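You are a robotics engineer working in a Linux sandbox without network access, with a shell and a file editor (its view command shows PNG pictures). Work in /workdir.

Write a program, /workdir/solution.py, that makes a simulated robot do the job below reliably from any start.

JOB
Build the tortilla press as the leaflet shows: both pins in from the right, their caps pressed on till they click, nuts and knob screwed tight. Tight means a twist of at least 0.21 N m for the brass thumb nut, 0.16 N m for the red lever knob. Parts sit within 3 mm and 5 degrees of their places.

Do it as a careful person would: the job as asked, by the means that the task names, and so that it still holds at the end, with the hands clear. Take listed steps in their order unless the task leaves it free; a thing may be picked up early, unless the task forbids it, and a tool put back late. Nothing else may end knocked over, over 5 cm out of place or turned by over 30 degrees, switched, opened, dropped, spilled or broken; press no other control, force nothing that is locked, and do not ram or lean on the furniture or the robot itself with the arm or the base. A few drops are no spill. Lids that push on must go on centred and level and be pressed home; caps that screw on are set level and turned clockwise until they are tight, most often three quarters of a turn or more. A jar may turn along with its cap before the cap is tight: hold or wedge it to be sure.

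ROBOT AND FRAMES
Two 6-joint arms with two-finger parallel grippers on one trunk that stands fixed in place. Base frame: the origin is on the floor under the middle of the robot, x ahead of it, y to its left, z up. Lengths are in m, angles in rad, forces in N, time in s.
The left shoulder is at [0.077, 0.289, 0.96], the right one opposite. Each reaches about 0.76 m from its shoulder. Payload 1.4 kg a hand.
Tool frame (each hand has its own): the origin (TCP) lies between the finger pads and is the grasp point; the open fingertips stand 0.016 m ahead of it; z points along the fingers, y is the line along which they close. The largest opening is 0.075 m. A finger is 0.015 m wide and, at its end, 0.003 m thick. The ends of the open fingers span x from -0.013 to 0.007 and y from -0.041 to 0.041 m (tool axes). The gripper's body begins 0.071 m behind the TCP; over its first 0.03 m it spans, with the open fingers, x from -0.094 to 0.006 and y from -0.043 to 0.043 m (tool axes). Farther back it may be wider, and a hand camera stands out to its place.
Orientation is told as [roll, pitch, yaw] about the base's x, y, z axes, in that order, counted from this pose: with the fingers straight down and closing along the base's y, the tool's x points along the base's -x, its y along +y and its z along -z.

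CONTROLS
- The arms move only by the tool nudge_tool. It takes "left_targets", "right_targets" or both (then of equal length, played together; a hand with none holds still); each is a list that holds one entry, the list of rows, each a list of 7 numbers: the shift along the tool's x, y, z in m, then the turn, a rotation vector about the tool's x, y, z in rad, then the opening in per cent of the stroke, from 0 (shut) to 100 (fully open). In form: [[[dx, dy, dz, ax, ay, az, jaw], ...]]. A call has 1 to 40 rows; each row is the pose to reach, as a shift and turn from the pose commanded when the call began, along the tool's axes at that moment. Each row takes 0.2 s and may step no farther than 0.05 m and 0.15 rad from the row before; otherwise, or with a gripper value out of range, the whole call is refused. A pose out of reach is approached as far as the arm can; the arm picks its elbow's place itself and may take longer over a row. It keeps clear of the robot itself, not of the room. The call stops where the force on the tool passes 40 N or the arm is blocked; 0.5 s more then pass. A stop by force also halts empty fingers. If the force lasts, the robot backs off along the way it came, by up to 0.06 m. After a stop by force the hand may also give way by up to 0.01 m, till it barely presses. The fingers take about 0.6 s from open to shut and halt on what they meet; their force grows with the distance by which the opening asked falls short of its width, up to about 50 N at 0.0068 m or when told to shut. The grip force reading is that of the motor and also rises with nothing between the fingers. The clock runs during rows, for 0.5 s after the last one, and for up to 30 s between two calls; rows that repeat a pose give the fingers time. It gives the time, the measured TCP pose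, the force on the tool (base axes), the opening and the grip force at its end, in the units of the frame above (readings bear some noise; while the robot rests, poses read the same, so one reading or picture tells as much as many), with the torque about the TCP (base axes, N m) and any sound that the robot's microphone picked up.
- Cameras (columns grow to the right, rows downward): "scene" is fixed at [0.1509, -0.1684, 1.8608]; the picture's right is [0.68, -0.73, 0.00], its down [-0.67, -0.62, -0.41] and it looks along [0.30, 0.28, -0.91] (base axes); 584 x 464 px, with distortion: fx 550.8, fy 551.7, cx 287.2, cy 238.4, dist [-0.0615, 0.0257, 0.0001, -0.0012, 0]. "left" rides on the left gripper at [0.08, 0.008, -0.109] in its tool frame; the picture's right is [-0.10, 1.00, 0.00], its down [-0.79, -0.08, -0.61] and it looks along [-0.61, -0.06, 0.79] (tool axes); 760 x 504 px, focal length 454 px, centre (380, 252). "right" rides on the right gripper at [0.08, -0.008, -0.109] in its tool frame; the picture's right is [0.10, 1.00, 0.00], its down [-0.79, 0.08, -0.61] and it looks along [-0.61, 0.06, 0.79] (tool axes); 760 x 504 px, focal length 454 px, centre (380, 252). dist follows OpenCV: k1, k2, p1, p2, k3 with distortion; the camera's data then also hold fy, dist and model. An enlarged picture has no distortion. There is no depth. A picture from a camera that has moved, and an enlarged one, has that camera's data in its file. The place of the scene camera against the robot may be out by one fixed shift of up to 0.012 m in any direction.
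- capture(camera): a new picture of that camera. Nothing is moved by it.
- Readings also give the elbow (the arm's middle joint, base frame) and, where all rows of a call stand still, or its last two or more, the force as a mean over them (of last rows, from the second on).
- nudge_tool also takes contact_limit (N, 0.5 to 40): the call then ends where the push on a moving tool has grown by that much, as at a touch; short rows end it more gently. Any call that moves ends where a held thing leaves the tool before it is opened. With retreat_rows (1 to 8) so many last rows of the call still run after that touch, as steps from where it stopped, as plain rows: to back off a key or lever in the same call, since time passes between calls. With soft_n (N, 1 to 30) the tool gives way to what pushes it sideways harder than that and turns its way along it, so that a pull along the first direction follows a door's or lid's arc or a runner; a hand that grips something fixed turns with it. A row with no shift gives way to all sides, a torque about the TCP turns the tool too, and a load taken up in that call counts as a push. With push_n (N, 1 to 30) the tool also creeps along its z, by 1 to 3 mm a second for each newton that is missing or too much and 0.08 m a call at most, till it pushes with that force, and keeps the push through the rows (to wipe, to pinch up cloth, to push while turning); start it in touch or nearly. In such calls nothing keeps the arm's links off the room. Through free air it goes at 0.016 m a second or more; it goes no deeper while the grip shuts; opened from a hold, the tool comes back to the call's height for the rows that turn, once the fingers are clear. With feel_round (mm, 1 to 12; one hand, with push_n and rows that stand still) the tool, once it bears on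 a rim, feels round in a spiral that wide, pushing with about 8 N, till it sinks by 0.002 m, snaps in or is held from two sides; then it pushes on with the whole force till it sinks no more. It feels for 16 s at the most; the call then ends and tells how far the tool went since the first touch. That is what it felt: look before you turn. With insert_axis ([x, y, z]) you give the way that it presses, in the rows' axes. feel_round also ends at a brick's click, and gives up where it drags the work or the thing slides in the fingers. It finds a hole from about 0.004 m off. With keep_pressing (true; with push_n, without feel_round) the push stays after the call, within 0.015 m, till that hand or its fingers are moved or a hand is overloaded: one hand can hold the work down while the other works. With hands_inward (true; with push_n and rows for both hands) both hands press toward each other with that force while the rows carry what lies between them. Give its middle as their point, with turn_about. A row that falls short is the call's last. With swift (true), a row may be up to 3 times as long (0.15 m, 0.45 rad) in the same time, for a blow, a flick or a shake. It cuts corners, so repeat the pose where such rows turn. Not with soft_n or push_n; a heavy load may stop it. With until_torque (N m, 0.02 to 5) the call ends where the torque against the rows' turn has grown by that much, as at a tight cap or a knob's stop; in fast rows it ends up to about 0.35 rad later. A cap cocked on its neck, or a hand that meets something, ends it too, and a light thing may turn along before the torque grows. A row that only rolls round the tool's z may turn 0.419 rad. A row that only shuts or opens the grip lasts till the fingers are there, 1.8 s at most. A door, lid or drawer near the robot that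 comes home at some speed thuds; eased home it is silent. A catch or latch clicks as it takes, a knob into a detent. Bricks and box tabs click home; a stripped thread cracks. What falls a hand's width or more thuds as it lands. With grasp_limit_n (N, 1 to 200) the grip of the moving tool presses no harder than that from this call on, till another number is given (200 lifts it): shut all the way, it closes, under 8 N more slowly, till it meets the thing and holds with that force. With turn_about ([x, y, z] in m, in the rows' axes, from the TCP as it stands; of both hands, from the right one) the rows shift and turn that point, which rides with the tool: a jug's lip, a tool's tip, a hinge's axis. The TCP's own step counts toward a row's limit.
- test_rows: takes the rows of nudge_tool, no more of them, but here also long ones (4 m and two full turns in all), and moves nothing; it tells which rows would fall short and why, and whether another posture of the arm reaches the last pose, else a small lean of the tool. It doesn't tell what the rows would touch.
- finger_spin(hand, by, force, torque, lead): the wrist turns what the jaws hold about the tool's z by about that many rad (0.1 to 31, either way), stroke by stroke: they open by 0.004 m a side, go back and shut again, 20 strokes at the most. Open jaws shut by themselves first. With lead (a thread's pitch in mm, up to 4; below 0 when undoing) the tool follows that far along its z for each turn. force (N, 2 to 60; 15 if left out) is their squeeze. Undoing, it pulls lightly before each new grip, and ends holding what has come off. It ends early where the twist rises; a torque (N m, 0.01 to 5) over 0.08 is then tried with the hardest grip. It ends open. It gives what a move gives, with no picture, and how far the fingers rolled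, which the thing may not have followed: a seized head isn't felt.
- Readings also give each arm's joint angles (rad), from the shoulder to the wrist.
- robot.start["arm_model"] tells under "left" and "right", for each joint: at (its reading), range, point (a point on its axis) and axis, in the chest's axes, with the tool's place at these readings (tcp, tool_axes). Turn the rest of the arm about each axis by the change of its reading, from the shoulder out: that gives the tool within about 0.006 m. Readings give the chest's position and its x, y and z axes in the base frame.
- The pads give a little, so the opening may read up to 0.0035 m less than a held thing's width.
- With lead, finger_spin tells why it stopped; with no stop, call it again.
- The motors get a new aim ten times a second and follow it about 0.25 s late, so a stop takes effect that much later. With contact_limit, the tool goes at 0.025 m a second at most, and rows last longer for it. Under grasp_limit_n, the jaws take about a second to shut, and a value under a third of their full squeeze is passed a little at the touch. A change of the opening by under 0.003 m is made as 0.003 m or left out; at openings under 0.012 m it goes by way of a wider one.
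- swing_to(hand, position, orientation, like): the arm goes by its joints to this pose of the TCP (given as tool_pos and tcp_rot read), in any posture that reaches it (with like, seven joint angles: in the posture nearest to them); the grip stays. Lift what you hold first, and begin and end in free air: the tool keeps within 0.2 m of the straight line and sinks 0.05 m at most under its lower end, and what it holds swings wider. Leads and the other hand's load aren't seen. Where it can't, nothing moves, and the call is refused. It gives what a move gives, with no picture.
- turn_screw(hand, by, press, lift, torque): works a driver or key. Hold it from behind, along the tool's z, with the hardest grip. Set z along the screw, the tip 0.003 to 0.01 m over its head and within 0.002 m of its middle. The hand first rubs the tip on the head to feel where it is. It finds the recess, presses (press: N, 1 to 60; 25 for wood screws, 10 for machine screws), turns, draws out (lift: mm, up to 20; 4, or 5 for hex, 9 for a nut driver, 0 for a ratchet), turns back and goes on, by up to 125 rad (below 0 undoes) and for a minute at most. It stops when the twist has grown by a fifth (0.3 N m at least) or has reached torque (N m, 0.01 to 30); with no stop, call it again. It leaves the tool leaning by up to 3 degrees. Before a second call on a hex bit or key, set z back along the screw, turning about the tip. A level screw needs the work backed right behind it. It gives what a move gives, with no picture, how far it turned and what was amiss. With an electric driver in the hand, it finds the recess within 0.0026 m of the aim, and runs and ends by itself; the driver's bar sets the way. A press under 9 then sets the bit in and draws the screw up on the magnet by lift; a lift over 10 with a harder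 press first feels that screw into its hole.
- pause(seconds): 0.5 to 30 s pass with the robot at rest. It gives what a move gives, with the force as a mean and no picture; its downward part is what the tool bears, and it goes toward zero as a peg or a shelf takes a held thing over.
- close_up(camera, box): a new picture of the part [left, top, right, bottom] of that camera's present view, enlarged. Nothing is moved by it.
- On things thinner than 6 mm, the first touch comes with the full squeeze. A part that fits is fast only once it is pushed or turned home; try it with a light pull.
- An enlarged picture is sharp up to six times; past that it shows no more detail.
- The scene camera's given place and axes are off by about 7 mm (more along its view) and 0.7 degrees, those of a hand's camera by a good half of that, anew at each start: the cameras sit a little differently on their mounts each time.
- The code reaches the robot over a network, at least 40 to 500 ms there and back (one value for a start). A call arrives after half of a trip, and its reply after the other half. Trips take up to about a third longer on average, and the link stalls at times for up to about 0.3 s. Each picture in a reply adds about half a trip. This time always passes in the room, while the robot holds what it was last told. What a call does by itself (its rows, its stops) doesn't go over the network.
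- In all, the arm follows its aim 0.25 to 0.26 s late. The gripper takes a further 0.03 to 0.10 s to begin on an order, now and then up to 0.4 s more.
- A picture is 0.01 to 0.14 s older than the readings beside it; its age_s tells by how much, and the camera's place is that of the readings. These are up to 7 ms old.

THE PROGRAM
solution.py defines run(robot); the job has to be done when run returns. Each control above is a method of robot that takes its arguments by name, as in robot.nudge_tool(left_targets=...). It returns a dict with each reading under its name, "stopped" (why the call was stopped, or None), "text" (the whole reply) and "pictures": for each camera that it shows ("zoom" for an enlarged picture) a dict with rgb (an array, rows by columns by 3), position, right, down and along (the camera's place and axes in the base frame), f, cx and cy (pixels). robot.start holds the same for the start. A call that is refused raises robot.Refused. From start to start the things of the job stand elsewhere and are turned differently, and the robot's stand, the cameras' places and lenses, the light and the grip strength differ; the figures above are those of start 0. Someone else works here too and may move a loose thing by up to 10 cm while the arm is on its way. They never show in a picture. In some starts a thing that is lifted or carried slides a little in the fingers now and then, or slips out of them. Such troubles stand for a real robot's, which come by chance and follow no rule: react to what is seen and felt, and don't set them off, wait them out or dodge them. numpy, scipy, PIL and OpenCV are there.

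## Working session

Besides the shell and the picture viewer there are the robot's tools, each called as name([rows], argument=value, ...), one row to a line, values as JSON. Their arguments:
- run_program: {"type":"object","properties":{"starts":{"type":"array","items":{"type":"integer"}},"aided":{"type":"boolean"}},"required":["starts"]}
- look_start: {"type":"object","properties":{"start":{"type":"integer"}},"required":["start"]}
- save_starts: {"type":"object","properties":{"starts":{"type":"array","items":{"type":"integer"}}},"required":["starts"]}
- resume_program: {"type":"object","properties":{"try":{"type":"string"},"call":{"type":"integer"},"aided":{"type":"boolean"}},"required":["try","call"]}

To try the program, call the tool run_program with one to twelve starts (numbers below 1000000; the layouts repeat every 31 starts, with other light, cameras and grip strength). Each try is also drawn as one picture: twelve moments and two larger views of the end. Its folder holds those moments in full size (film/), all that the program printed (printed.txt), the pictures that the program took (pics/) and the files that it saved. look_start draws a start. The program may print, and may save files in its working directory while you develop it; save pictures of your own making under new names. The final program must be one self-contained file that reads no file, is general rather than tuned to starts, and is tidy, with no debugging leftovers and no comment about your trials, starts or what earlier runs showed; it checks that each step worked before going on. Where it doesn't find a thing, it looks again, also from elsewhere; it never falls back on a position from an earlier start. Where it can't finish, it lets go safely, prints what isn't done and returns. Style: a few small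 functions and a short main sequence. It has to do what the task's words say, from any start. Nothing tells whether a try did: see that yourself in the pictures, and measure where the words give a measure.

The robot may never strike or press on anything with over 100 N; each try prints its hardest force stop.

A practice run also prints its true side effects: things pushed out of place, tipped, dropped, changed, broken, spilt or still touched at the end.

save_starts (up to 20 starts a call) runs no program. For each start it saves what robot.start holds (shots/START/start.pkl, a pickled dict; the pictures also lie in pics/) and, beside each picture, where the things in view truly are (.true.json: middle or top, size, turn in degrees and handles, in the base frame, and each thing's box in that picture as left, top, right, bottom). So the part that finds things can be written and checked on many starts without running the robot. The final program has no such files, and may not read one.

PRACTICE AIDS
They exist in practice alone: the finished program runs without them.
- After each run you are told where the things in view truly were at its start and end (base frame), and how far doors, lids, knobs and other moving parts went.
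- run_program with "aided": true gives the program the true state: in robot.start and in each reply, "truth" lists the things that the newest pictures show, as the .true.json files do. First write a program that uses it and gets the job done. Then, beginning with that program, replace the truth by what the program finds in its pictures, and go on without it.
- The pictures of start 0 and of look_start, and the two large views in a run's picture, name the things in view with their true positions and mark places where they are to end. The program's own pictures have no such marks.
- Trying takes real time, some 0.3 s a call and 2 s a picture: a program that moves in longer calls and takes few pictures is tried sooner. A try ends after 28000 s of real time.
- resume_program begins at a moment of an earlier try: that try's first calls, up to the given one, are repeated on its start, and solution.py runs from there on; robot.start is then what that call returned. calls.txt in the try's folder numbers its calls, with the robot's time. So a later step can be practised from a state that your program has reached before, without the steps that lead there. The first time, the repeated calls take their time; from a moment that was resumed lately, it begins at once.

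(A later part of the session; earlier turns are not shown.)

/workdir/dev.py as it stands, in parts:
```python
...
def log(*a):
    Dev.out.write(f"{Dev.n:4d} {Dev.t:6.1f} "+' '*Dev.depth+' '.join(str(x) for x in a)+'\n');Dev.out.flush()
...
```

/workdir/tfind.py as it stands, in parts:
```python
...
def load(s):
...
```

```bash
cd /workdir; cat src/i_find.py src/j_hand.py
```

```text
# ---------------------------------------------------------------- finding the parts

def strike_out(picture, part):
    kind = part.kind
    fit = Fit(picture, kind.shape, part.pose, part_spread(kind, part.pose, 5, 2), picture.blockers)
    picture.blank([(kind.shape, fit.pose if fit.good else part.pose)], 1)


def rated(picture, kind, T):
    """How well a picture shows a part near a pose, and the pose that it shows."""
    tilt = 5 if kind in (BLOCK, LEVER, KNOB, PLATE) else 2
    fit = Fit(picture, kind.shape, T, part_spread(kind, T, 4, [tilt, tilt, 2]), picture.blockers)
    if fit.hidden:
        return 0, T
    paint = picture.paint_score(picture.project(place(fit.edges.seen, kind.core)), kind.paint)
    return (fit.merit + .25 * paint) * min(1, fit.edges.shown / .8) ** .5, fit.pose


def sighting(pictures, kind, allowed, level=BOARD):
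    """The rating and pose of the best match for a part that rests on a level."""
    return max((rated(picture, kind, T) for picture, rest in product(pictures, kind.rests)
                for T in candidates(picture, kind, pose((level - .002) * Z) @ rest, allowed)),
               key=lambda match: match[0], default=(0, None))


def found_at(part, T):
    part.attach(None, T, part_spread(part.kind, T, 7, [5, 5, 4]))
    part.sure = False


def search(cell, pictures, parts):
    """Looks for parts in whole pictures, the largest first, and tells whether it found them all."""
    for picture, part in product(pictures, cell.parts.values()):
        if part.known:
            strike_out(picture, part)
    for part in parts:
        def allowed(xy):
            free = (xy[:, 0] > .17) & (xy[:, 0] < cell.origin[0] + .19) & (abs(xy[:, 1] - cell.origin[1]) < .62)
            return free & np.all([norm(xy - wrong[:2]) > .025 for wrong in part.not_at], axis=0)

        rating, T = sighting(pictures, part.kind, allowed)
        if rating > .62:
            found_at(part, T)
            for picture in pictures:
                strike_out(picture, part)
    return all(part.known for part in parts)


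def hunt(cell, part, near):
    """Looks for a part round a point, then all over the table, with either hand."""
    grid = [cell.origin[:2] + offset for offset in product((-.12, .05), np.arange(-.45, .5, .15))]
    for spot in [near[:2], near[:2]] + sorted(grid, key=lambda spot: norm(spot - near[:2])):
        spot = spot + RANDOM.uniform(-.03, .03, 2)
        arm = min(cell.arms, key=lambda arm: norm(spot - SHOULDER[arm.side][:2]) + 9 * bool(arm.held))
        park(cell, arm.partner)
        if search(cell, sweep(cell, arm, *spot), [part]):
            return
    raise Trouble(f"the {part.name} was not found")


def survey(cell):
    """Finds the base, then the parts to its left and right."""
    parts = list(cell.parts.values())
    for arm in cell.arms[::-1]:
        park(cell, arm)
    hunt(cell, cell.base, np.array([.47, .12]))
    T = frame([*cell.base.pose[:2, 3], TABLE], cell.base.pose[:3, 1], Z)
    cell.base.attach(None, T, part_spread(BASE, T, [15, 15, .3], [.4, .4, 3]))
    cell.origin = np.r_[cell.base.middle[:2], TABLE]
    for arm, side, wanted in zip(cell.arms, (1, -1), (parts[1:4], parts[4:])):
        park(cell, arm.partner)
        offsets = [(0, 0), (-.1, .25), (.06, .27)] + [(0, .38)] * (side > 0)
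        pictures = [picture for x, y in offsets for picture in sweep(cell, arm, *cell.origin[:2] + [x, side * y])]
        search(cell, pictures, wanted)
        for part in wanted:
            part.last = cell.origin + side * .27 * Y
    cell.floor = BOARD


def turned_round(part):
    """The part's pose had it lain the other way round."""
    return spin(Z, np.pi, part.middle) @ part.pose


def way_round(cell, arm, picture, part):
    """How much better a picture shows the part as believed than the other way round, by the edges that differ."""
    kind, solids = part.kind, blockers(cell, arm, part)
    fits = [Fit(picture, kind.shape, T, part_spread(kind, T, 1.5, 2), solids) for T in (part.pose, turned_round(part))]
    if not all(fit.merit for fit in fits):
        return 0
    apart = norm(fits[0].edges.pixels[:, None] - fits[1].edges.pixels) / fits[0].edges.scale.mean()
    differing = [apart.min(1) > .0016, apart.min(0) > .0016]
    return np.subtract(*[((fit.scores - .3) * fit.edges.weights)[own].sum() for fit, own in zip(fits, differing)])


def recheck(cell, arm, picture, part):
    """Takes up another pose for a loose part, as after it has rolled, if the picture shows that one clearly better."""
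    picture.blockers = blockers(cell, arm, part)
    level = max(underside(part.kind, part.pose) - .006 * part.cradled, BOARD)
    rating, T = sighting([picture], part.kind, lambda xy: norm(xy - part.middle[:2]) < .03, level)
    better = rating > max(rated(picture, part.kind, part.pose)[0] + .06, .62)
    if better:
        found_at(part, T)
    return better


def watcher_for(cell, point):
    return min((arm for arm in cell.arms if not arm.held), key=lambda arm: norm(point - SHOULDER[arm.side]))


def inspect(cell, part, focus=None):
    """Looks closely at a part from several sides; tells whether it is where it was believed to be."""
    arm, view, hits, evidence = watcher_for(cell, part.middle), 0 * Z, 0, 0
    size = part.kind.shape.radius if focus is None else .02
    park(cell, arm.partner)
    for _ in range(4):
        point = part.middle if focus is None else focus
        if aim_camera(cell, arm, point, [(part.kind.shape, part.pose)], .17 + 1.2 * size, 1, view):
            view, picture = unit(point - arm.camera.pose[:3, 3]), arm.picture()
            if part is not cell.base:
                track(cell, arm, picture, cell.base)
                if not part.parent and recheck(cell, arm, picture, part):
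                    hits = evidence = 0
            if part.kind.two_ways and not part.sure:
                if part.kind is CAP and track(cell, arm, picture, part).good:
                    picture = arm.picture(part.middle, .035)
                evidence += way_round(cell, arm, picture, part)
                if evidence < 0:
                    evidence = -evidence
                    part.attach(None, turned_round(part), part_spread(part.kind, turned_round(part), 4, 4))
            hits += track(cell, arm, picture, part).good
        if hits >= 2 and (part.sure or not part.kind.two_ways or evidence > 1):
            break
    part.sure = hits >= 2
    return part.sure


def locate(cell, part):
    """Makes sure of where a part lies, and finds it again if it has been moved or dropped."""
    for _ in range(4):
        if not part.known:
            hunt(cell, part, part.last)
        known = part.sure
        if inspect(cell, part):
            return
        part.not_at = part.not_at + [part.middle] if not known else []
        part.lose()
    raise Trouble(f"the {part.name} could not be made out")

# ---------------------------------------------------------------- picking up and putting down

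def underside(kind, T):
    return place(T, kind.shape.corners)[:, 2].min()


def table_station(cell, arm, part, T):
    """The station for picking a part up from a pose, or putting it down there."""
    chocks = .0035 * (part.kind is CAP and part.cradled and T is part.pose)
    floor = underside(part.kind, T) + max(chocks, .001)
    return Station(arm, part.kind, [pose(.03 * Z) @ T, T], cell.obstacles(part), floor)


def spot_under(part):
    """The point of the table under a part, and how far round it the table is known to be level."""
    return np.r_[place(part.pose, part.kind.centre)[:2], underside(part.kind, part.pose)], part.kind.shape.radius


def resting_places(cell, part):
    """Free poses in which the part can be put down for a while, each with an extra cost."""
    kind, plate, solids = part.kind, cell.parts["plate"], cell.obstacles(part)
    points = [point for point, size in cell.spots + [spot_under(part)] * (not part.cradled and not part.parent) if size > .6 * kind.shape.radius]
    if kind.shape.radius > .09 and not kind.is_round:
        points = [point + [x, y, 0] for point in points for x, y in product((0, -.04), (0, -.035, .035))]
    if plate in cell.built and kind is not LEVER:
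        points += [place(plate.pose, [x, y, .022]) for x, y in product((-.045, -.012, .04), (-.052, .052))]
        points += [place(plate.pose, [-.045, 0, .0398])] * (kind not in (LONG_PIN, SHORT_PIN))
    for point, rest in product(points, kind.rests):
        upright = abs(rest[2, 2]) > .9
        rest = pose(point - place(rest, kind.centre) * [1, 1, 0]) @ rest
        for k in range(1 if upright and kind.is_round else 12):
            T = spin(Z, k * np.pi / 6 + np.arctan2(*cell.base.pose[1::-1, 0]), point) @ rest
            cloud = place(T, kind.shape.skin) + MM * Z
            need = np.minimum(.7 * (cloud[:, 2] - point[2]), .007)
            if all((shape.distance(place(inv(P), cloud)) > need).all() for shape, P in nearby(solids, cloud)):
                yield 0 if upright else 2, T


def plan_fetch(cell, part, goals):
    """The first leg of the cheapest way to bring a part to one of the goals: two stations and a grasp."""
    starts = [table_station(cell, arm, part, part.pose) for arm in cell.arms]
    plans = [(0, [[start, goal]]) for start in starts for goal in goals if start.arm is goal.arm]
    if best_plan(plans)[0] > 7 and len(goals) <= 2:
        for cost, T in resting_places(cell, part):
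            rests = {arm: table_station(cell, arm, part, T) for arm in cell.arms}
            plans += [(cost + 1, [[start, rests[start.arm]], [rests[goal.arm], goal]]) for start in starts for goal in goals]
    _, plan, grasps = best_plan(plans)
    if plan is None:
        raise Trouble(f"no grasp brings the {part.name} to its place")
    return *plan[1][0], grasps[0]


def take_hold(cell, arm, part, grasp, like):
    """Closes the fingers on a part, steering by the hand's camera."""
    hold = like @ grasp.tool
    park(cell, arm.partner)
    travel(cell, arm, joints_for(arm.side, part.pose @ hold @ BACK), grasp.opening)
    arm.grasp = grasp
    for back in (.018, 0):
        if part not in look(cell, arm, part):
            part.doubt(4, 4)
            if part not in look(cell, arm, part):
                raise Trouble(f"the {part.name} is not where it was")
        if back:
            arm.settle(part.pose @ hold @ pose(-back * Z), 1.5 * MM)
    for raised in (0, .002):
        arm.settle(pose(raised * Z) @ part.pose @ hold, 1.2 * MM)
        off = twist(inv(arm.pose) @ part.pose @ hold) * [1, 0, 1, 0, 1, 0]
        arm.grasp = Grasp(hold @ inv(pose(off[:3], off[3:])), grasp.width, 0)
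        arm.grip(0)
        if abs(arm.width - grasp.width + .001) < .0025:
            return
        arm.grip(grasp.opening)
    raise Trouble(f"the fingers missed the {part.name}")


def take_over(arm, part):
    """From now on the part goes with the hand that has closed on it."""
    part.attach(arm, arm.pose @ inv(arm.grasp.tool))
    part.doubt([1, .3, 1], [1, 2, 1], arm.pose @ pose(.008 * Z))
    arm.held = part


def pick_up(cell, part, station, g):
    arm, kind = station.arm, part.kind
    take_hold(cell, arm, part, station.grasps[g], kind.likes[station.best_like(g)])
    if part.cradled:
        cell.cradles.append((CRADLES[kind], part.pose))
    elif underside(kind, part.pose) < BOARD + .01 and abs(part.pose[2, 2]) > .995:
        cell.spots.append(spot_under(part))
    take_over(arm, part)
    part.cradled, arm.carrying = False, True
    arm.move(pose(.035 * Z) @ arm.pose, .01)
    check_load(arm)


def see_load(cell, arm):
    """Looks at how the held part sits in the fingers."""
    for _ in range(3):
        seen = look(cell, arm, arm.held)
        if arm.held in seen:
            break
        check_load(arm)
        arm.held.doubt([3, .3, 3], [1, 6, 1], arm.pose @ pose(.008 * Z))
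    return seen


def as_held(station):
    """The same station for the grasp that the hand now has, which may be less roomy than the one planned."""
    arm, part = station.arm, station.arm.held
    return Station(arm, part.kind, station.poses, station.solids, station.floor - .004,
                   [Grasp(inv(part.local), arm.grasp.width - .008, 0)], station.force, .09)


def carry(cell, station):
    """Takes the held part to the first pose of a station, and gives the like turn of the part that suits it."""
    arm, part = station.arm, station.arm.held
    see_load(cell, arm)
    station = as_held(station)
    like = station.best_like(0)
    if like is None:
        raise Trouble(f"the {part.name} sits badly in the fingers")
    travel(cell, arm, station.q[0, like, 0])
    return part.kind.likes[like]


def let_go(cell, arm, mate=None):
    """Takes all load off the fingers, opens them and draws back."""
    part, arm.carrying = arm.held, False
    with suppress(Trouble):
        arm.follow([arm.joints])
    if part:
        part.attach(mate, part.pose, part_spread(part.kind, part.pose, 1, 1.5))
    opening, arm.held, arm.grasp = arm.grasp.opening, None, None
    arm.grip(opening)
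    arm.move(arm.pose @ BACK, .012)


def put_down(cell, station):
    arm, part = station.arm, station.arm.held
    T = station.poses[-1] @ carry(cell, station)
    see_load(cell, arm)
    arm.settle(pose(.008 * Z) @ T @ inv(part.local), 1.5 * MM)
    for depth in (0, .003, .006, .009, .012):
        arm.move(pose(-depth * Z) @ T @ inv(part.local), .004)
        if underside(part.kind, part.pose) - underside(part.kind, T) + depth > .0018:
            break
    let_go(cell, arm)
    part.doubt(2, 3)


def set_aside(cell, arm):
    """Puts the held part down wherever the grip that the hand has allows it."""
    part = arm.held
    stations = [(cost, table_station(cell, arm, part, T)) for cost, T in resting_places(cell, part)]
    plan = best_plan([(cost, [[as_held(station)]], station) for cost, station in stations])[1]
    if plan is None:
        raise Trouble(f"there is no place to put the {part.name} down")
    park(cell, arm.partner)
    put_down(cell, plan[2])


def fetch(cell, part, goals):
    """Takes a part up in a grasp that suits one of the goal stations, by way of other places if need be."""
    for _ in range(4):
        locate(cell, part)
        start, end, g = plan_fetch(cell, part, goals)
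        pick_up(cell, part, start, g)
        if end in goals:
            return end
        put_down(cell, end)
    raise Trouble(f"the {part.name} could not be brought to its place")


def in_the_way(cell, part, stations):
    """The loose parts that leave no passage for a part and the hand round it, and the solids of that passage."""
    loose = {other: [(other.kind.shape, other.pose)] for other in cell.parts.values()
             if other.known and other not in cell.built + [part]}
    path = [(part.kind.shape, T) for T in stations()[0].poses]
    blocking = [other for other in loose if gap_between(path, loose[other]) < .005]
    for ignored in (blocking, loose):
        _, plan, grasps = best_plan([(0, [[station]]) for station in stations(*ignored)])
        if plan:
            station, g = plan[1][0][0], grasps[0]
            hand = [solid for q in station.q[g, station.best_like(g)] for solid in arm_solids(station.arm.side, q, .04)[:4]]
            return [other for other in ignored if gap_between(path + hand, loose[other]) < .02], path + hand
    raise Trouble(f"the place of the {part.name} is out of reach")


def places_aside(cell, part, passage):
    stations = []
    for cost, T in resting_places(cell, part):
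        gap = gap_between(passage, [(part.kind.shape, T)])
        for arm in cell.arms if gap > .015 else ():
            stations.append(table_station(cell, arm, part, T))
            stations[-1].cost += cost + 5 * norm(T[:2, 3] - cell.origin[:2])
    return stations


def make_room(cell, part, stations):
    blocking, passage = in_the_way(cell, part, stations)
    for other in blocking:
        put_down(cell, fetch(cell, other, places_aside(cell, other, passage)))
```

```bash
cd /workdir; cat tr.sh sum.sh; W=220 ./tr.sh 026_start4 1005 1045 'XXXX' | head -120
```

```text
#!/bin/bash
# tr.sh RUN FROM TO [grep -v pattern]
awk -v a=$2 -v b=$3 '($1~/^[0-9]+$/ && $1>=a && $1<=b) || /^[A-Za-z<].*(Error|Trouble)/' /workdir/runs/$1*/trace.txt | grep -v -E "${4:-^$}" | sed -e 's/true tilt/t/; s/  */ /g; s/, /,/g; s/ cpu [0-9]*//; s/ None//; s/nudge //' | cut -c1-${W:-150}
#!/bin/bash
# sum.sh RUN : short summary of a traced run
grep -E "PRINT|checkpoint|> do_step|< (stroke|drive|verify)|< recheck True|Error|heard|REFUSED|STOP|out of reach|> put_down" /workdir/runs/$1*/trace.txt | grep -v "checkpoint do_step" | sed 's/  */ /g; s/cpu [0-9]*//; s/\[ /[/g; s/offset //; s/ None//; s/seat of //' | sed -e 's/< stroke \([^ ]*\) \[[^]]* \([^ ]*\)\].*/S \1 \2/' | cut -c1-${W:-140} | awk '{ if ($3=="S") {printf "%.2f ",$4; s=1} else {if (s) print ""; s=0; print} }'
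1005 2275.7 see l lever n89 sh0.78 m0.68 [ 0.1 0.1 -0.2] [-0.0 -0.1 -0.3] err[-6.4 6.6 -1.2] t 0 yaw -98.0
1005 2275.7 see l knob n78 sh0.68 m0.42 [-0.5 0.4 -0.2] [-0.0 -0.2 -0.0] err[-4.8 9.5 -2.2] t 0 yaw -136.0
1005 2275.7 > stroke left seat of knob -1.36 0.2964
1006 2278.1 . l 6 w32.2 g56.1 F[-1.06,0.13,1.02] T[0.0,0.03,0.01] 
1006 2278.1 < stroke 0.01016 offset [-0.0 0.0 1.8] turn [ 0.0 -0.0 0.0]
1006 2278.1 > stroke left seat of knob -1.656 0.2964
1007 2280.0 . l 6 w32.2 g55.3 F[-2.24,-0.21,1.72] T[0.02,0.06,0.03] 
1007 2280.0 < stroke 0.03054 offset [-0.0 0.0 1.7] turn [ 0.0 -0.0 0.0]
1007 2280.0 > stroke left seat of knob -1.953 0.2872
1008 2281.9 . l 6 w32.2 g56.5 F[0.84,-0.27,2.58] T[0.04,0.15,0.01] 
1008 2281.9 < stroke 0.01125 offset [ 0.0 -0.0 1.7] turn [ 0.0 -0.0 0.0]
1009 2287.7 . l 24 w42.3 g0.0 F[1.2,-0.5,-0.5] T[-0.01,0.01,-0.02] 
1010 2289.2 . l 4 w32.9 g55.3 F[1.15,-0.21,1.06] T[-0.04,0.07,0.0] 
1010 2289.2 > stroke left seat of knob 0.08 0.3045
1011 2291.0 . l 6 w32.9 g55.5 F[0.4,-1.21,2.78] T[0.02,0.07,-0.02] 
1011 2291.0 < stroke -0.0194 offset [-0.0 0.0 1.6] turn [ 0.0 -0.0 0.0]
1011 2291.0 > stroke left seat of knob -0.2245 0.3045
1012 2292.9 . l 6 w32.9 g55.3 F[0.72,-0.67,2.44] T[0.04,0.04,-0.04] 
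1012 2292.9 < stroke -0.03933 offset [0.0 0.0 1.5] turn [ 0.0 -0.0 0.0]
1013 2292.9 see l lever n86 sh0.75 m0.59 [0.2 2.0 0.3] [0.2 0.0 0.1] err[-7.4 5.8 -1.2] t 0 yaw -98.0
1013 2292.9 see l knob n78 sh0.63 m0.42 [ 0.0 -0.2 -0.1] [ 0.1 -0.0 -0.0] err[-5.4 7.9 -2.6] t 0 yaw 138.0
1013 2292.9 > stroke left seat of knob -0.5291 0.3206
1014 2295.3 . l 6 w32.9 g55.3 F[0.9,-0.36,2.18] T[0.02,0.05,-0.05] 
1014 2295.3 < stroke -0.0495 offset [0.0 0.0 1.4] turn [ 0.0 0.0 -0.0]
1014 2295.3 > stroke left seat of knob -0.8497 0.3462
1015 2297.4 . l 7 w32.9 g56.1 F[-1.14,0.85,1.16] T[0.02,-0.03,-0.02] 
1015 2297.4 < stroke -0.01993 offset [0.0 0.0 1.4] turn [ 0.0 0.0 -0.0]
1015 2297.4 > stroke left seat of knob -1.196 0.3466
1016 2299.5 . l 7 w32.9 g55.5 F[-1.92,1.12,1.24] T[0.07,-0.04,-0.04] 
1016 2299.5 < stroke -0.0394 offset [-0.0 0.0 1.3] turn [ 0.0 0.0 -0.0]
1016 2299.5 > stroke left seat of knob -1.542 0.3466
1017 2301.7 . l 7 w32.9 g55.7 F[-0.28,0.08,0.74] T[0.02,-0.04,-0.03] 
1017 2301.7 < stroke -0.02998 offset [-0.0 0.0 1.2] turn [ 0.0 0.0 -0.0]
1017 2301.7 > stroke left seat of knob -1.889 0.3466
1018 2303.8 . l 7 w32.9 g56.2 F[-1.2,-0.26,0.15] T[-0.03,-0.14,0.05] 
1018 2303.8 < stroke 0.04891 offset [-0.0 0.0 1.2] turn [ 0.0 0.0 -0.0]
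1019 2303.8 see l base n22 sh0.79 m0.65 [ 0.5 -0.0 -0.0] [-0.0 -0.1 -0.0] err[-7.9 6.1 -1.0] t 0 yaw -98.0
1019 2303.8 see l plate n58 sh0.73 m0.67 [-0.1 -0.6 0.6] [-0.1 0.0 -0.0] err[-6.9 5.6 -0.9] t 0 yaw -98.0
1019 2303.8 see l block n27 sh0.66 m0.54 [-0.3 0.6 -0.5] [ 0.0 0.0 -0.1] err[-7.8 7.0 -0.1] t 0 yaw -96.0
1019 2303.8 see l lever n136 sh0.77 m0.72 [-0.1 -0.0 0.4] [-0.1 0.1 0.0] err[-6.3 5.8 -1.1] t 0 yaw -98.0
1019 2303.8 see l knob n79 sh0.65 m0.47 [-0.4 0.6 0.3] [-0.1 -0.1 -0.0] err[-6.0 7.9 -2.6] t 0 yaw 41.0
1020 2309.8 . l 24 w41.9 g0.0 F[0.7,1.6,-0.6] T[0.0,-0.04,-0.03] 
1021 2311.4 . l 4 w32.9 g58.1 F[1.77,-1.13,2.5] T[-0.04,-0.09,-0.11] 
1021 2311.4 > stroke left seat of knob 0.08 0.2892
1022 2313.3 . l 6 w32.9 g56.5 F[0.14,-0.27,1.24] T[-0.01,-0.01,0.03] 
1022 2313.3 < stroke 0.02982 offset [ 0.0 -0.0 1.4] turn [-0.0 -0.0 0.0]
1022 2313.3 > stroke left seat of knob -0.2092 0.2892
1023 2315.2 . l 6 w32.9 g55.2 F[0.64,-1.09,2.65] T[0.0,-0.01,0.04] 
1023 2315.2 < stroke 0.03994 offset [ 0.0 -0.0 1.4] turn [-0.0 -0.0 0.0]
1023 2315.2 > stroke left seat of knob -0.4985 0.2892
1024 2317.1 . l 6 w32.9 g57.2 F[0.96,-1.3,2.74] T[0.04,0.01,0.05] 
1024 2317.1 < stroke 0.05052 offset [0.0 0.0 1.3] turn [-0.0 -0.0 0.0]
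1024 2317.1 > stroke left seat of knob -0.7877 0.2879
1025 2319.0 . l 6 w32.7 g54.9 F[1.25,-1.28,2.14] T[-0.01,0.01,0.01] 
1025 2319.0 < stroke 0.009941 offset [ 0.0 -0.0 1.2] turn [-0.0 -0.0 0.0]
1025 2319.0 > stroke left seat of knob -1.076 0.2879
1026 2321.0 . l 6 w32.7 g54.3 F[-1.2,-0.28,0.76] T[-0.04,-0.07,0.0] 
1026 2321.0 < stroke -0.0008851 offset [ 0.0 -0.0 1.2] turn [-0.0 -0.0 0.0]
1027 2321.0 see l lever n91 sh0.78 m0.68 [-0.3 -0.5 0.0] [-0.1 0.0 -0.1] err[-6.5 6.7 -1.1] t 0 yaw -98.0
1027 2321.0 see l knob n81 sh0.67 m0.41 [-0.4 0.1 -0.4] [-0.0 -0.2 -0.0] err[-5.8 9.5 -2.2] t 0 yaw -42.0
1027 2321.0 > stroke left seat of knob -1.364 0.2879
1028 2323.3 . l 6 w32.9 g56.7 F[-1.58,0.25,1.46] T[-0.04,0.07,0.05] 
1028 2323.3 < stroke 0.04993 offset [-0.0 0.0 0.8] turn [ 0.0 -0.0 0.0]
1028 2323.3 > stroke left seat of knob -1.651 0.2884
1029 2325.3 . l 6 w32.7 g54.7 F[-1.01,-0.18,0.98] T[0.0,0.16,0.03] 
1029 2325.3 < stroke 0.03091 offset [-0.0 0.0 0.8] turn [ 0.0 -0.0 0.0]
1029 2325.3 > stroke left seat of knob -1.94 0.2884
1030 2327.2 . l 6 w32.9 g56.5 F[-0.15,-0.02,1.16] T[0.03,0.48,-0.03] 
1030 2327.2 < stroke -0.02692 offset [ 0.0 -0.0 0.7] turn [ 0.0 -0.0 0.0]
1031 2333.0 . l 24 w41.6 g0.1 F[-1.3,2.1,0.2] T[0.03,0.01,-0.01] 
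1032 2334.5 . l 4 w32.4 g56.5 F[1.25,-1.01,1.6] T[0.0,0.09,0.02] 
1032 2334.5 > stroke left seat of knob 0.08 0.2884
1033 2336.4 . l 6 w32.4 g55.7 F[1.4,-1.53,2.85] T[0.03,0.04,0.09] 
1033 2336.4 < stroke 0.09057 offset [0.0 0.0 0.6] turn [ 0.0 -0.0 0.0]
1033 2336.4 > stroke left seat of knob -0.2084 0.2545
1034 2338.3 . l 6 w32.4 g56.2 F[0.74,-1.99,3.51] T[0.04,0.1,0.11] 
1034 2338.3 < stroke 0.111 offset [-0.0 -0.0 0.6] turn [ 0.0 -0.0 0.0]
1035 2338.3 see l lever n81 sh0.74 m0.52 [0.6 0.0 0.2] [-0.1 -0.1 -0.1] err[-7.4 6.7 -1.1] t 0 yaw -98.0
1035 2338.3 see l knob n80 sh0.65 m0.42 [ 0.1 0.1 -0.2] [-0.0 0.0 0.0] err[-5.6 9.8 -2.7] t 0 yaw -121.0
1035 2338.3 > stroke left seat of knob -0.4629 0.2375
1036 2340.7 . l 6 w32.7 g56.1 F[0.48,-1.38,2.08] T[0.03,-0.03,0.2] 
1036 2340.7 < stroke 0.2002 offset [-0.0 0.0 0.3] turn [0.0 0.0 0.0]
1036 2340.7 > stroke left seat of knob -0.7004 0.1632
1037 2342.4 . l 5 w32.7 g56.6 F[-0.85,-5.27,3.72] T[0.24,0.07,1.39] 
1037 2342.4 < stroke 1.393 offset [-0.0 0.0 0.3] turn [0.0 0.0 0.0]
1037 2342.4 > let_go left
1038 2343.5 . l 2 w32.7 g56.0 F[1.8,-1.0,1.1] T[0.09,0.06,-0.06] 
1039 2345.0 . l 4 w49.7 g0.0 F[1.13,-0.56,0.16] T[0.04,-0.03,-0.01] 
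1040 2346.7 . l 5 w49.7 g0.0 F[1.0,-0.4,-0.1] T[-0.05,-0.02,0.03] 
1040 2346.7 < screw_on offset [-0.0 0.0 0.3] turn [0.0 0.0 0.0]
1040 2346.7 > verify seat of knob
1040 2346.7 > inspect knob
1040 2346.7 > park right
1041 2350.4 . l 12 w49.7 g0.0 F[1.45,-0.73,0.04] T[0.0,-0.02,0.02] 
1042 2350.4 see l base n53 sh0.76 m0.59 [0.2 0.7 0.1] [ 0.1 -0.0 0.1] err[-7.9 6.0 -1.0] t 0 yaw -98.0
1042 2350.4 see l knob n96 sh0.74 m0.67 [-2.9 -2.1 -0.1] [ 0.1 -0.2 -0.0] err[-5.4 9.6 -2.9] t 0 yaw -135.0
1043 2359.0 . l 34 w49.7 g0.0 F[-1.42,-0.07,-0.31] T[0.0,0.0,-0.01] 
1044 2359.0 see l base n61 sh0.78 m0.59 [ 0.2 0.1 -0.1] [ 0.0 -0.0 0.0] err[-8.0 6.0 -1.0] t 0 yaw -98.0
1044 2359.0 see l knob n108 sh0.70 m0.68 [-1.6 0.2 0.6] [-0.2 -0.0 -0.0] err[-6.2 9.3 -2.4] t 0 yaw -135.0
1044 2359.0 < inspect True
1044 2359.0 < verify offset [-0.3 -0.1 0.2] turn [-0.0 -0.1 -0.0]
1044 2359.0 < do_step offset [-0.3 -0.1 0.2] turn [-0.0 -0.1 -0.0]
1044 2359.0 > park left
1045 2367.2 . l 35 w49.7 g0.0 F[0.9,0.34,0.74] T[-0.02,0.01,-0.01] 
1045 2367.2 > park right
1045 2367.2 == checkpoint end
1045 2367.2 PRINT calls 1045 time 2367.2
```

```bash
cd /workdir; cat dev.py build.py; cat src/e_view.py
```

```text
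# ======== development tracing (never in the final file)
import pickle,time,os,sys,json,traceback,io
np.set_printoptions(precision=1,suppress=True,linewidth=200,floatmode='fixed')
NAMES={'press base':['base'],'pressing plate':['plate'],'pressure block':['block'],'lever fork':['fork'],'press lever':['lever'],'long pin':['long pin'],'short pin':['short pin'],'red pin cap':['first cap','second cap'],'brass thumb nut':['first nut','second nut'],'red lever knob':['knob']}
class Dev: n=0;t=0;depth=0;cell=None;looks=[];out=None;truth={};calls=[];robot=None
def log(*a):
    Dev.out.write(f"{Dev.n:4d} {Dev.t:6.1f} "+' '*Dev.depth+' '.join(str(x) for x in a)+'\n');Dev.out.flush()
def things_of(t,T):
    if isinstance(t,dict):
        if 'name' in t: T.append(t)
        else:
            for v in t.values(): things_of(v,T)
    elif isinstance(t,list):
        for v in t: things_of(v,T)
    return T
class Spy:
    def __init__(s,robot): s.robot=robot;s.start=robot.start;s.Refused=robot.Refused
    def __getattr__(s,name):
        if name.startswith('__'): raise AttributeError(name)
        def call(**k):
            try: r=getattr(s.robot,name)(**k)
            except s.robot.Refused as e: Dev.n+=1;log('REFUSED',name,e);raise
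            Dev.n+=1;Dev.t=r.get('time',Dev.t);Dev.truth=things_of(r.get('truth'),[]) or Dev.truth
            Dev.calls.append((Dev.n,name,k,{a:b for a,b in r.items() if a not in('pictures','truth')}))
            if name in('capture','close_up'):
                Dev.pic=(Dev.n,r['pictures'][k['camera'] if name=='capture' else 'zoom']);Dev.saved=False
            else:
                side=k.get('hand') or [a for a in('left','right') if a+'_targets' in k][0] if name!='pause' else 'left'
                rows=len(k[side+'_targets'][0]) if side+'_targets' in k else ''
                extra=[l for l in r['text'].splitlines() if not l.startswith(('time','left_','right_','chest','left joints','right joints'))]
                log('.',name[:5],side[0],rows,{a:b for a,b in k.items() if a not in('left_targets','right_targets','hand','position','like','orientation')} or '',
                    f"w{r[side+'_grip_width']*1e3:.1f} g{r[side+'_gripper_force']} F{r.get(side+'_mean force',r[side+'_contact_force'])} T{r[side+'_wrist_torque']}",'STOP '+str(r['stopped']) if r['stopped'] else '',*extra)
            return r
        return call
def truth_error(part):
    ts=[t for t in Dev.truth if part.name in NAMES.get(t['name'],())]
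    if not ts or not part.known: return ''
    t=min(ts,key=lambda t:norm(part.middle-t['centre']))
    return f"err{(part.middle-t['centre'])*1e3} true tilt {t['tilt']} yaw {t['yaw']}"
def statics():
    out={}
    for k,v in globals().items():
        if isinstance(v,(Kind,Shape)): out[k]=v
        if isinstance(v,Kind): out[k+'.shape']=v.shape
        if isinstance(v,dict) and k.isupper():
            for i,x in enumerate(v.values()):
                if isinstance(x,Shape): out[f'{k}.{i}']=x
    out.update({k:globals()[k] for k in('Cell','Arm','Thing','Belief','Grasp','Seat')})
    return out
class Saver(pickle.Pickler):
    def persistent_id(s,o):
        if isinstance(o,Spy): return 'robot'
        if isinstance(o,(Kind,Shape,type)): return next((k for k,v in statics().items() if v is o),None)
class Loader(pickle.Unpickler):
    def persistent_load(s,k): return Dev.robot if k=='robot' else statics()[k]
def checkpoint(tag):
    for arm in Dev.cell.arms: arm.reply={k:v for k,v in arm.reply.items() if k not in('pictures','truth')}
    with open(f'cp_{Dev.n}.pkl','wb') as f: Saver(f).dump((Dev.n,Dev.cell))
    log('== checkpoint',tag)
def short(x):
    if isinstance(x,Thing): return x.name
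    if isinstance(x,Arm): return x.side
    if isinstance(x,Seat): return 'seat of '+x.part.name
    if isinstance(x,(bool,np.bool_,int,str)) or x is None: return str(x)
    if isinstance(x,float): return f'{x:.4g}'
    if isinstance(x,Station): return f'station({x.arm.side})'
    if isinstance(x,(list,tuple)) and len(x)<5: return '['+','.join(short(y) for y in x)+']'
    return ''
def traced(name,cp=False):
    f=globals()[name]
    def g(*a,**k):
        if cp and Dev.cell: checkpoint(name)
        log('>',name,*[short(x) for x in a if short(x)]);Dev.depth+=1;t0=time.process_time()
        try: r=f(*a,**k)
        except Trouble as e: Dev.depth-=1;log('<',name,'TROUBLE',e);raise
        Dev.depth-=1
        seat=next((x for x in a if isinstance(x,Seat)),None)
        note=f'offset {seat.offset()*1e3} turn {twist(inv(seat.pose())@seat.part.pose)[3:]/DEG}' if seat and seat.part.known else ''
        if r is not None or note or time.process_time()-t0>3: log('<',name,short(r),note,f'cpu {time.process_time()-t0:.0f}')
        return r
    globals()[name]=g
for _n in 'fetch insert regrasp survey hunt search inspect plan_fetch take_hold pick_up carry let_go put_down make_room watch press_together align drive park way_round press_cap screw_down verify recover tighten'.split():
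    if _n in globals(): traced(_n)
for _n in 'recheck place_part fit_pin fit_cap screw_on peck stroke set_aside free_hands locate'.split(): traced(_n)
traced('do_step',True);STEPS=[(*s[:4],globals()[s[4].__name__ if 0 else n]) for s,n in zip(STEPS,[s[4].__name__ for s in STEPS])]
_print=print
def print(*a): log('PRINT',*a);_print(*a)
_track=track
def track(cell,arm,picture,thing,shape=None):
    before=inv(arm.camera.pose)@thing.pose
    fit=_track(cell,arm,picture,thing,shape)
    if not Dev.saved:
        Dev.saved=True;cv2.imwrite(f'p{Dev.pic[0]}.jpg',picture.rgb[...,::-1],[1,95])
    if thing.kind:
        Dev.looks.append(dict(n=Dev.pic[0],f=picture.f,c=picture.centre,camera=arm.camera.pose,name=thing.name,pose=thing.pose,fit=fit.pose,good=fit.good,tool=arm.pose,width=arm.width,all={p.name:p.pose for p in cell.parts.values() if p.known},truth=Dev.truth))
        if not fit.hidden: log('see' if fit.good else 'NOT',arm.side[0],thing.name,f'n{len(fit.edges.at)} sh{fit.share:.2f} m{fit.merit:.2f}',fit.change[:3]*1e3,fit.change[3:]/DEG,truth_error(thing))
    return fit
_settle=Arm.settle
def settle(self,T,within,point=(0,0,.01)):
    _settle(self,T,within,point);log(f'settled {self.miss(T,point)*1e3:.1f}')
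Arm.settle=settle
_Cell=Cell.__init__
def init(self,robot):
    _Cell(self,robot);Dev.cell=self
    if CONFIG.get('cp'):
        Dev.n,cell=Loader(open('/workdir/runs/'+CONFIG['cp'],'rb')).load()
        self.__dict__.update(cell.__dict__);self.arms[0].partner,self.arms[1].partner=self.arms[::-1]
        for a in self.arms: a.__dict__.setdefault('clicks',.5)
Cell.__init__=init
_run=run
def run(robot):
    global survey
    Dev.out=open('trace.txt','w');Dev.robot=Spy(robot)
    if CONFIG.get('cp'): survey=lambda cell:None
    if CONFIG.get('steps'): del STEPS[CONFIG['steps']:]
    try: (globals().get('experiment') or _run)(Dev.robot)
    except Exception: log(traceback.format_exc());print(traceback.format_exc()[-600:])
    checkpoint('end');pickle.dump(Dev.looks,open('looks.pkl','wb'));pickle.dump(Dev.calls,open('calls.pkl','wb'))
    print('calls',Dev.n,'time',Dev.t,'cpu',round(time.process_time()))
"""build.py -> final; build.py dev [key=value ...] [extra.py] -> traced"""
import glob,sys
s='\n'.join(open(f).read().strip('\n')+'\n\n' for f in sorted(glob.glob('/workdir/src/*.py'))).rstrip('\n')+'\n'
if sys.argv[1:]:
    cfg={a.split('=')[0]:(int(v) if (v:=a.split('=')[1]).isdigit() else v) for a in sys.argv[1:] if '=' in a}
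    s+=f'\n\nCONFIG={cfg!r}\n'+open('/workdir/dev.py').read()
    for f in sys.argv[1:]:
        if f.endswith('.py'): s+='\n\n'+open(f).read()
open('/workdir/solution.py','w').write(s)
print(len(s.splitlines()),'lines')

# ---------------------------------------------------------------- pictures

class View:
    size, f, centre = np.array([760, 504]), 453.5, np.array([380, 252])

    def __init__(self, camera):
        self.camera = camera

    def project(self, points):
        return points[..., :2] / np.maximum(points[..., 2:], .01) * self.f + self.centre

    def inside(self, pixels):
        return ((pixels > 3) & (pixels < self.size - 4)).all(-1)


class Picture(View):
    BINS = 8

    def __init__(self, data, camera):
        self.rgb, self.f, self.centre = data["rgb"], data["f"], np.array([data["cx"], data["cy"]])
        self.size, self.camera, self.maps = np.array(self.rgb.shape[1::-1]), camera, {}
        self.soft = cv2.GaussianBlur(self.rgb.astype(np.float32) + 30, (0, 0), .8)
        self.free, self.blockers = np.ones(self.size[::-1] + 2, np.uint8), []

    def blank(self, solids, margin):
        """Strikes out the places where these solids show, so that nothing else is found there."""
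        self.blockers += solids
        for shape, T in solids:
            for corners in shape.solids:
                points = place(inv(self.camera) @ T, corners)
                if points[:, 2].min() > .01:
                    rim = cv2.convexHull(np.int32(self.project(points) + 1.5))
                    cv2.fillConvexPoly(self.free, rim, 0)
                    cv2.polylines(self.free, [rim], True, 0, margin)

    def index(self, pixels):
        at = np.clip(pixels + 1.5, 0, self.size + 1).astype(int)
        return at[..., 1], at[..., 0]

    def edge_maps(self, blur):
        """For each direction, how near an edge of that direction is, less what is usual thereabouts."""
        if 0 not in self.maps:
            gx, gy = (cv2.Sobel(np.log(self.soft), cv2.CV_32F, dx, 1 - dx, scale=1 / 8) for dx in (1, 0))
            xx, yy, xy = (cv2.GaussianBlur((a * b).sum(2), (0, 0), 1) for a, b in ((gx, gx), (gy, gy), (gx, gy)))
            power, angle = np.hypot(xx - yy, 2 * xy), np.arctan2(2 * xy, xx - yy)
            power = 120 * power / (power + .035 ** 2)
            self.ridges = np.argwhere((power > 40) & ((power == cv2.dilate(power, np.ones((1, 3)))) | (power == cv2.dilate(power, np.ones((3, 1))))))
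            self.angle = cv2.phase(*(cv2.GaussianBlur(a, (0, 0), 2) for a in (xx - yy, 2 * xy))) / 2
            self.maps[0] = [np.uint8(power * np.maximum(np.cos(angle - k * 2 * np.pi / self.BINS), 0) ** 3)
                            for k in range(self.BINS)]
        if blur not in self.maps:
            disc = cv2.getStructuringElement(cv2.MORPH_ELLIPSE, (2 * (blur // 2) + 1,) * 2)
            near = [cv2.GaussianBlur(cv2.dilate(m, disc), (0, 0), blur / 2) for m in self.maps[0]]
            self.maps[blur] = np.array([np.pad(np.int8(m) - np.int8(cv2.blur(m, (41, 41)) // 2), 1) for m in near])
        return self.maps[blur]

    def edge_score(self, pixels, tangents, blur):
        k = np.round(np.arctan2(tangents[..., 0], -tangents[..., 1]) * self.BINS / np.pi).astype(int) % self.BINS
        return self.edge_maps(blur)[(k, *self.index(pixels))] * np.float32(1 / 120)

    def edges_on_levels(self, heights):
        """Random points of the picture's edges, and the headings there, were they to lie at these heights."""
        self.edge_maps(2)
        ridges = self.ridges[self.free[self.index(self.ridges[:, ::-1])] > 0]
        rows, columns = ridges[RANDOM.integers(0, len(ridges), len(heights))].T
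        angles, ends = self.angle[rows, columns], []
        for k in (0, 1):
            rays = np.c_[(np.c_[columns - k * np.sin(angles), rows + k * np.cos(angles)] - self.centre) / self.f, 1 + 0 * rows] @ self.camera[:3, :3].T
            ends.append(self.camera[:2, 3] + rays[:, :2] * ((heights - self.camera[2, 3]) / np.minimum(rays[:, 2], -.01))[:, None])
        return ends[0], np.arctan2(*(ends[1] - ends[0]).T[::-1])

    def paint_score(self, pixels, paint):
        """How well the colours at these pixels agree with a paint (logs of red over green and green over blue)."""
        if paint not in self.maps:
            tint = -np.diff(np.log(np.maximum(self.soft - 22, 1)), axis=2)
            miss = norm(tint - np.clip(tint @ paint / norm(paint) ** 2, .55, 1.3)[..., None] * paint)
            self.maps[paint] = np.pad(np.uint8(255 * np.exp(-.5 * (miss / (.1 + .07 * norm(paint))) ** 2)), 1)
        return (self.maps[paint] * self.free)[self.index(pixels)].mean(-1) / 255

    def edges_near(self, pixels, normals, reach=5):
        """Offsets along each normal, and the weight of the edge found there, if any."""
        steps = np.arange(-reach - 1.5, reach + 2, .5)
        profile = 0
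        for k in (-1.5, 0, 1.5):
            at = (pixels + k * normals[:, ::-1] * [1, -1])[:, None] + normals[:, None] * steps[:, None]
            profile += cv2.remap(self.soft, np.float32(at), None, cv2.INTER_CUBIC, borderMode=cv2.BORDER_REPLICATE) / 3
        slope = norm(profile[:, 2:] - profile[:, :-2])
        a, b, c = slope[:, :-2], slope[:, 1:-1], slope[:, 2:]
        peak = (b > a) & (b >= c)
        offsets = steps[2:-2] + np.where(peak, .25 * (c - a) / np.maximum(2 * b - a - c, 1e-9), 0)
        contrast = b / profile[:, 2:-2].mean(2)
        return offsets, peak * contrast ** 2 / (contrast ** 2 + .04 ** 2)


def unhidden(points, eye, solids):
    """Which points the eye sees past the solids, each a shape and its pose."""
    free = np.ones(len(points), bool)
    for shape, T in solids:
        to_middle = place(T, shape.middle) - eye
        near = free & (norm(np.cross(unit(points - eye), to_middle)) < shape.radius)
        if near.any():
            free[near] = ~shape.hides(place(inv(T), points[near]), place(inv(T), eye))
    return free


class Edges:
    """The visible edges of a shape in a picture, and how they move with a change of its pose."""

    def __init__(self, picture, shape, T, solids):
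        eye, seen = picture.camera[:3, 3], inv(picture.camera) @ T
        at, along, weights = shape.outline(place(inv(T), eye))
        p = place(seen, at)
        tangents = (picture.project(place(seen, at + along * 1e-4)) - picture.project(p)) * 1e4
        keep = picture.inside(picture.project(p)) & (p[:, 2] > .03) & (norm(tangents) * p[:, 2] > .25 * picture.f)
        keep[keep] = unhidden(place(T, at[keep]), eye, [(shape, T), *solids])
        self.at, p, self.tangents, self.weights = at[keep], p[keep], unit(tangents[keep]), weights[keep]
        self.pixels, self.normals, self.scale = picture.project(p), self.tangents[:, ::-1] * [1, -1], picture.f / p[:, 2]
        rates = ((self.normals @ np.eye(2, 3) - np.outer((self.normals * p[:, :2]).sum(1) / p[:, 2], Z))
                 * self.scale[:, None]) @ seen[:3, :3]
        self.rates = np.c_[rates, np.cross(self.at, rates)]
        self.seen, self.shown = seen, self.weights.sum() / weights[~shape.hides(at, place(inv(T), eye))].sum().clip(.1)


def sample(weights, count):
    return np.searchsorted(np.cumsum(weights), (np.arange(count) + .5) / count * weights.sum())


def swarm(score, members, blurs, elite=40):
    """Breeds the members toward a better score, on ever sharper edge maps."""
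    least = members.std(0) * .015
    for blur in blurs:
        best = members[np.argsort(-score(members, blur))[:elite]]
        steps = (best[RANDOM.integers(0, elite, 700)] - best[RANDOM.integers(0, elite, 700)]) * .45
        members = np.r_[best, best[RANDOM.integers(0, elite, 700)] + steps + RANDOM.normal(size=steps.shape) * least]
    return members[0]


def rough_fit(picture, edges, prior):
    """The change of pose, drawn from the prior, that best lays the edges on those of the picture."""
    pick = sample(edges.weights, 220)
    root = np.linalg.cholesky(prior + np.eye(6) * 1e-12)
    at = edges.at[pick]
    moves = np.array([np.broadcast_to(axis, at.shape) for axis in np.eye(3)] + [np.cross(axis, at) for axis in np.eye(3)])
    p = place(edges.seen, at)
    flow = (picture.project(p + 1e-4 * moves @ edges.seen[:3, :3].T) - edges.pixels[pick]) * 1e4
    flow = np.float32(root.T @ flow.reshape(6, -1))
    doubt = np.sqrt(np.mean(np.sum((edges.rates[pick] @ root) ** 2, axis=1)))

    def score(members, blur):
        pixels = np.float32(edges.pixels[pick]) + (np.float32(members) @ flow).reshape(len(members), -1, 2)
        return picture.edge_score(pixels, edges.tangents[pick], blur).mean(1) - .003 * (members ** 2).sum(1)

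    blurs = [blur for blur in (14, 8, 8, 4, 4) if blur < 2 * doubt] + [2, 2]
    return root @ swarm(score, RANDOM.normal(size=(500 * len(blurs), 6)), blurs)


class Fit:
    """A shape fitted to a picture, starting from a pose and the covariance of that pose."""

    def __init__(self, picture, shape, T, prior, solids):
        self.change, self.share, self.merit, self.pose, self.good = np.zeros(6), 0., 0., T, False
        weight = inv(prior + np.eye(6) * 1e-12)
        for width in (None, 2, 1.3, 1):
            edges = Edges(picture, shape, nudged(T, self.change), solids)
            self.hidden = len(edges.at) < 20
            if self.hidden:
                return
            if width is None:
                self.change = rough_fit(picture, edges, prior)
            else:
                self.refine(picture, edges, weight, width)
        self.scores = picture.edge_score(edges.pixels, edges.tangents, 2)
        self.pose, self.edges, self.merit = nudged(T, self.change), edges, np.average(self.scores, weights=edges.weights)
        self.good = self.share > .42 and self.merit > .33

    def evidence(self):
        """What the fit tells, allowing for small faults of the model, which upset the distance the most."""
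        middle = self.edges.at.mean(0)
        ray = middle - inv(self.edges.seen)[:3, 3]
        A = adjoint(frame(middle, ray + [.01, .02, .03], ray))
        damping = inv(np.eye(6) + self.info @ A @ spread([.15, .15, 7 * norm(ray)], .15) @ A.T)
        return damping @ self.info, damping @ self.pull

    def refine(self, picture, edges, weight, width):
        offsets, strengths = picture.edges_near(edges.pixels, edges.normals)
        width = width * np.maximum(1, edges.scale[:, None] * .3 * MM)
        trust = min(.25, 40 / len(offsets)) / (.4 ** 2 + (edges.scale * .2 * MM) ** 2)
        step = np.zeros(6)
        for _ in range(6):
            likely = strengths * np.exp(-.5 * ((offsets - (edges.rates @ step)[:, None]) / width) ** 2)
            total = likely.sum(1) + 1e-9
            found, matched = (likely * offsets).sum(1) / total, total / (total + .25)
            weighted = edges.rates.T * matched * trust
            self.info = weighted @ edges.rates
            self.pull = weighted @ found + self.info @ self.change
            step = np.linalg.solve(self.info + weight, self.pull) - self.change
        self.change = self.change + step
        self.share = matched.mean()


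def candidates(picture, kind, rest, allowed):
    """Poses on the table at which the part's top edges and colour best agree with the picture."""
    to_camera = inv(picture.camera)
    rest = pose(-place(rest, kind.shape.middle) * [1, 1, 0]) @ rest
    eye = place(inv(rest), Z * 9)
    at, along, weights = kind.shape.outline(eye)
    seen = ~kind.shape.hides(at, eye) & (abs(along @ rest[2, :3]) < .9)
    at, along = place(rest, at[seen]), along[seen] @ rest[:3, :3].T
    pick = np.unique(sample(weights[seen], 90))
    core = place(rest, kind.core[:12])
    points = np.float32(np.r_[at[pick], at[pick] + along[pick] * MM, core])

    def poses(members):
        T = spin(Z, members[:, 2])
        T[:, :2, 3] = members[:, :2]
        return T

    def score(members, blur):
        first, second, inner = np.split(picture.project(place(np.float32(to_camera @ poses(members)), points)),
                                        [len(pick), 2 * len(pick)], axis=1)
        return picture.edge_score(first, second - first, blur).mean(1) + .25 * picture.paint_score(inner, kind.paint)

    k = RANDOM.integers(0, len(at), 120000)
    spots, headings = picture.edges_on_levels(at[k, 2])
    turns = headings - np.arctan2(along[k, 1], along[k, 0]) + np.pi * (k % 2)
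    members = np.c_[spots - (spin(Z, turns) @ np.c_[at[k], 0 * k, ][..., None])[:, :2, 0], turns]
    members = members[allowed(members[:, :2])]
    members = members[picture.paint_score(picture.project(place(to_camera @ poses(members), core[:6])), kind.paint) > .15][:10000]
    steps = np.array([.004, .004, .004 / kind.shape.radius])
    for blur, kept in ((8, 50), (4, 30), (4, 15), (4, 8), (2, 4), (2, 3)):
        if len(members):
            best = distinct(members[np.argsort(-score(members, blur))], steps * 3, kept)
            moves = spin(Z, best[:, 2])[:, :3, :3] @ (RANDOM.normal(size=(60, *best.shape)) * steps * blur / 8)[..., None]
            moves[:20] = np.stack([np.cos(best[:, 2]), np.sin(best[:, 2]), 0 * best[:, 2]], 1)[..., None] * RANDOM.normal(size=(20, len(best), 1, 1)) * kind.shape.radius / 4
            moves[:5, :, 2] = np.pi
            members = np.r_[best, best + [0, 0, np.pi], (best + moves[..., 0]).reshape(-1, 3)]
    return poses(members[:3]) @ rest


def distinct(ranked, apart, count):
    best = []
    while len(ranked) and len(best) < count:
        best.append(ranked[0])
        ranked = ranked[(abs(wrap(ranked - ranked[0])) > apart).any(1)]
    return np.array(best)
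```

```bash
cd /workdir; cat > exp_e.py <<'E'
def experiment(robot):
    calls=pickle.load(open('/workdir/runs/026_start4/calls.pkl','rb'))
    k=[c for c in calls if c[0]==1037][0][2]
    rows=np.array(k['left_targets'][0]);log(rows.round(4).tolist())
    last=rows[-1].copy();last[:6]*=.35
    for i in range(10):
        r=robot.nudge_tool(left_targets=[[last.tolist()]*4])
    robot.capture(camera='left')
E
python build.py dev cp=026_start4/cp_1045.pkl exp_e.py; ls runs/026_start4 | grep -v jpg; grep -n "1037\b" runs/026_start4/calls.txt | cut -c1-200; tail -3 runs/026_start4/calls.txt | cut -c1-200
```

```text
1962 lines
calls.pkl
calls.txt
cp_1045.pkl
cp_870.pkl
film
film.png
looks.pkl
pics
printed.txt
solution.py
trace.txt
1037:1037 2342.4 s nudge_tool
1043 2359.0 s nudge_tool
1044 2359.2 s capture
1045 2367.2 s nudge_tool
```

resume_program(try="026_start4", call=1037, aided=true)

```text
start 4: the program crashed; ended at 2357 s after 11 calls; force stops 0; side effects: press knob is still touched; picture: runs/027_start4/film.png
truly, at the start (base frame, m): press base middle [0.449, 0.118, 0.772], turned -94.0 degrees; pressing plate middle [0.494, 0.352, 0.774], turned -91.0 degrees; pressure block middle [0.336, 0.36, 0.759], turned 8.0 degrees; lever fork middle [0.587, -0.125, 0.795], turned -90.0 degrees; press lever middle [0.454, 0.493, 0.768], turned -91.0 degrees; long pin middle [0.465, -0.131, 0.764], turned 0.0 degrees; short pin middle [0.405, -0.071, 0.764], turned 0.0 degrees; red pin cap middle [0.404, -0.16, 0.757], turned 180.0 degrees; red pin cap middle [0.404, -0.215, 0.757], turned 180.0 degrees; brass thumb nut middle [0.306, -0.034, 0.758], turned -144.0 degrees; brass thumb nut middle [0.331, -0.094, 0.758], turned -147.0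 degrees; red lever knob middle [0.327, -0.205, 0.765], turned 45.0 degrees; blue prep board middle [0.451, 0.398, 0.744], turned -91.0 degrees; black prep board middle [0.45, -0.13, 0.752], turned -90.0 degrees
truly, at the end (base frame, m): press base middle [0.445, 0.112, 0.772], turned -98.0 degrees; pressing plate middle [0.466, 0.108, 0.796], turned -98.0 degrees; pressure block middle [0.479, 0.106, 0.821], turned -95.0 degrees; lever fork middle [0.344, 0.126, 0.817], turned -98.0 degrees; press lever middle [0.46, 0.11, 0.853], turned -98.0 degrees; long pin middle [0.547, 0.097, 0.781], turned 172.0 degrees; short pin middle [0.343, 0.123, 0.845], turned 172.0 degrees; red pin cap middle [0.349, 0.167, 0.845], turned 172.0 degrees; brass thumb nut middle [0.335, 0.059, 0.792], turned 131.0 degrees; red lever knob middle [0.568, 0.096, 0.882], turned -134.0 degrees; press leaflet middle [0.749, 0.159, 0.873], turned -95.0 degrees; black prep board middle [0.45, -0.13, 0.752], turned -90.0 degrees; blue prep board middle [0.451, 0.398, 0.744], turned -91.0 degrees; red peg middle [0.36, -0.715, 0.748], turned -6.0 degrees; green peg middle [0.365, -0.77, 0.748], turned 5.0 degrees
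Traceback (most recent call last):
  File "solution.py", line 1951, in run
    checkpoint('end');pickle.dump(Dev.looks,open('looks.pkl','wb'));pickle.dump(Dev.calls,open('calls.pkl','wb'))
    ~~~~~~~~~~^^^^^^^
  File "solution.py", line 1890, in checkpoint
    for arm in Dev.cell.arms: arm.reply={k:v for k,v in arm.reply.items() if k not in('pictures','truth')}
               ^^^^^^^^^^^^^
AttributeError: 'NoneType' object has no attribute 'arms'
```

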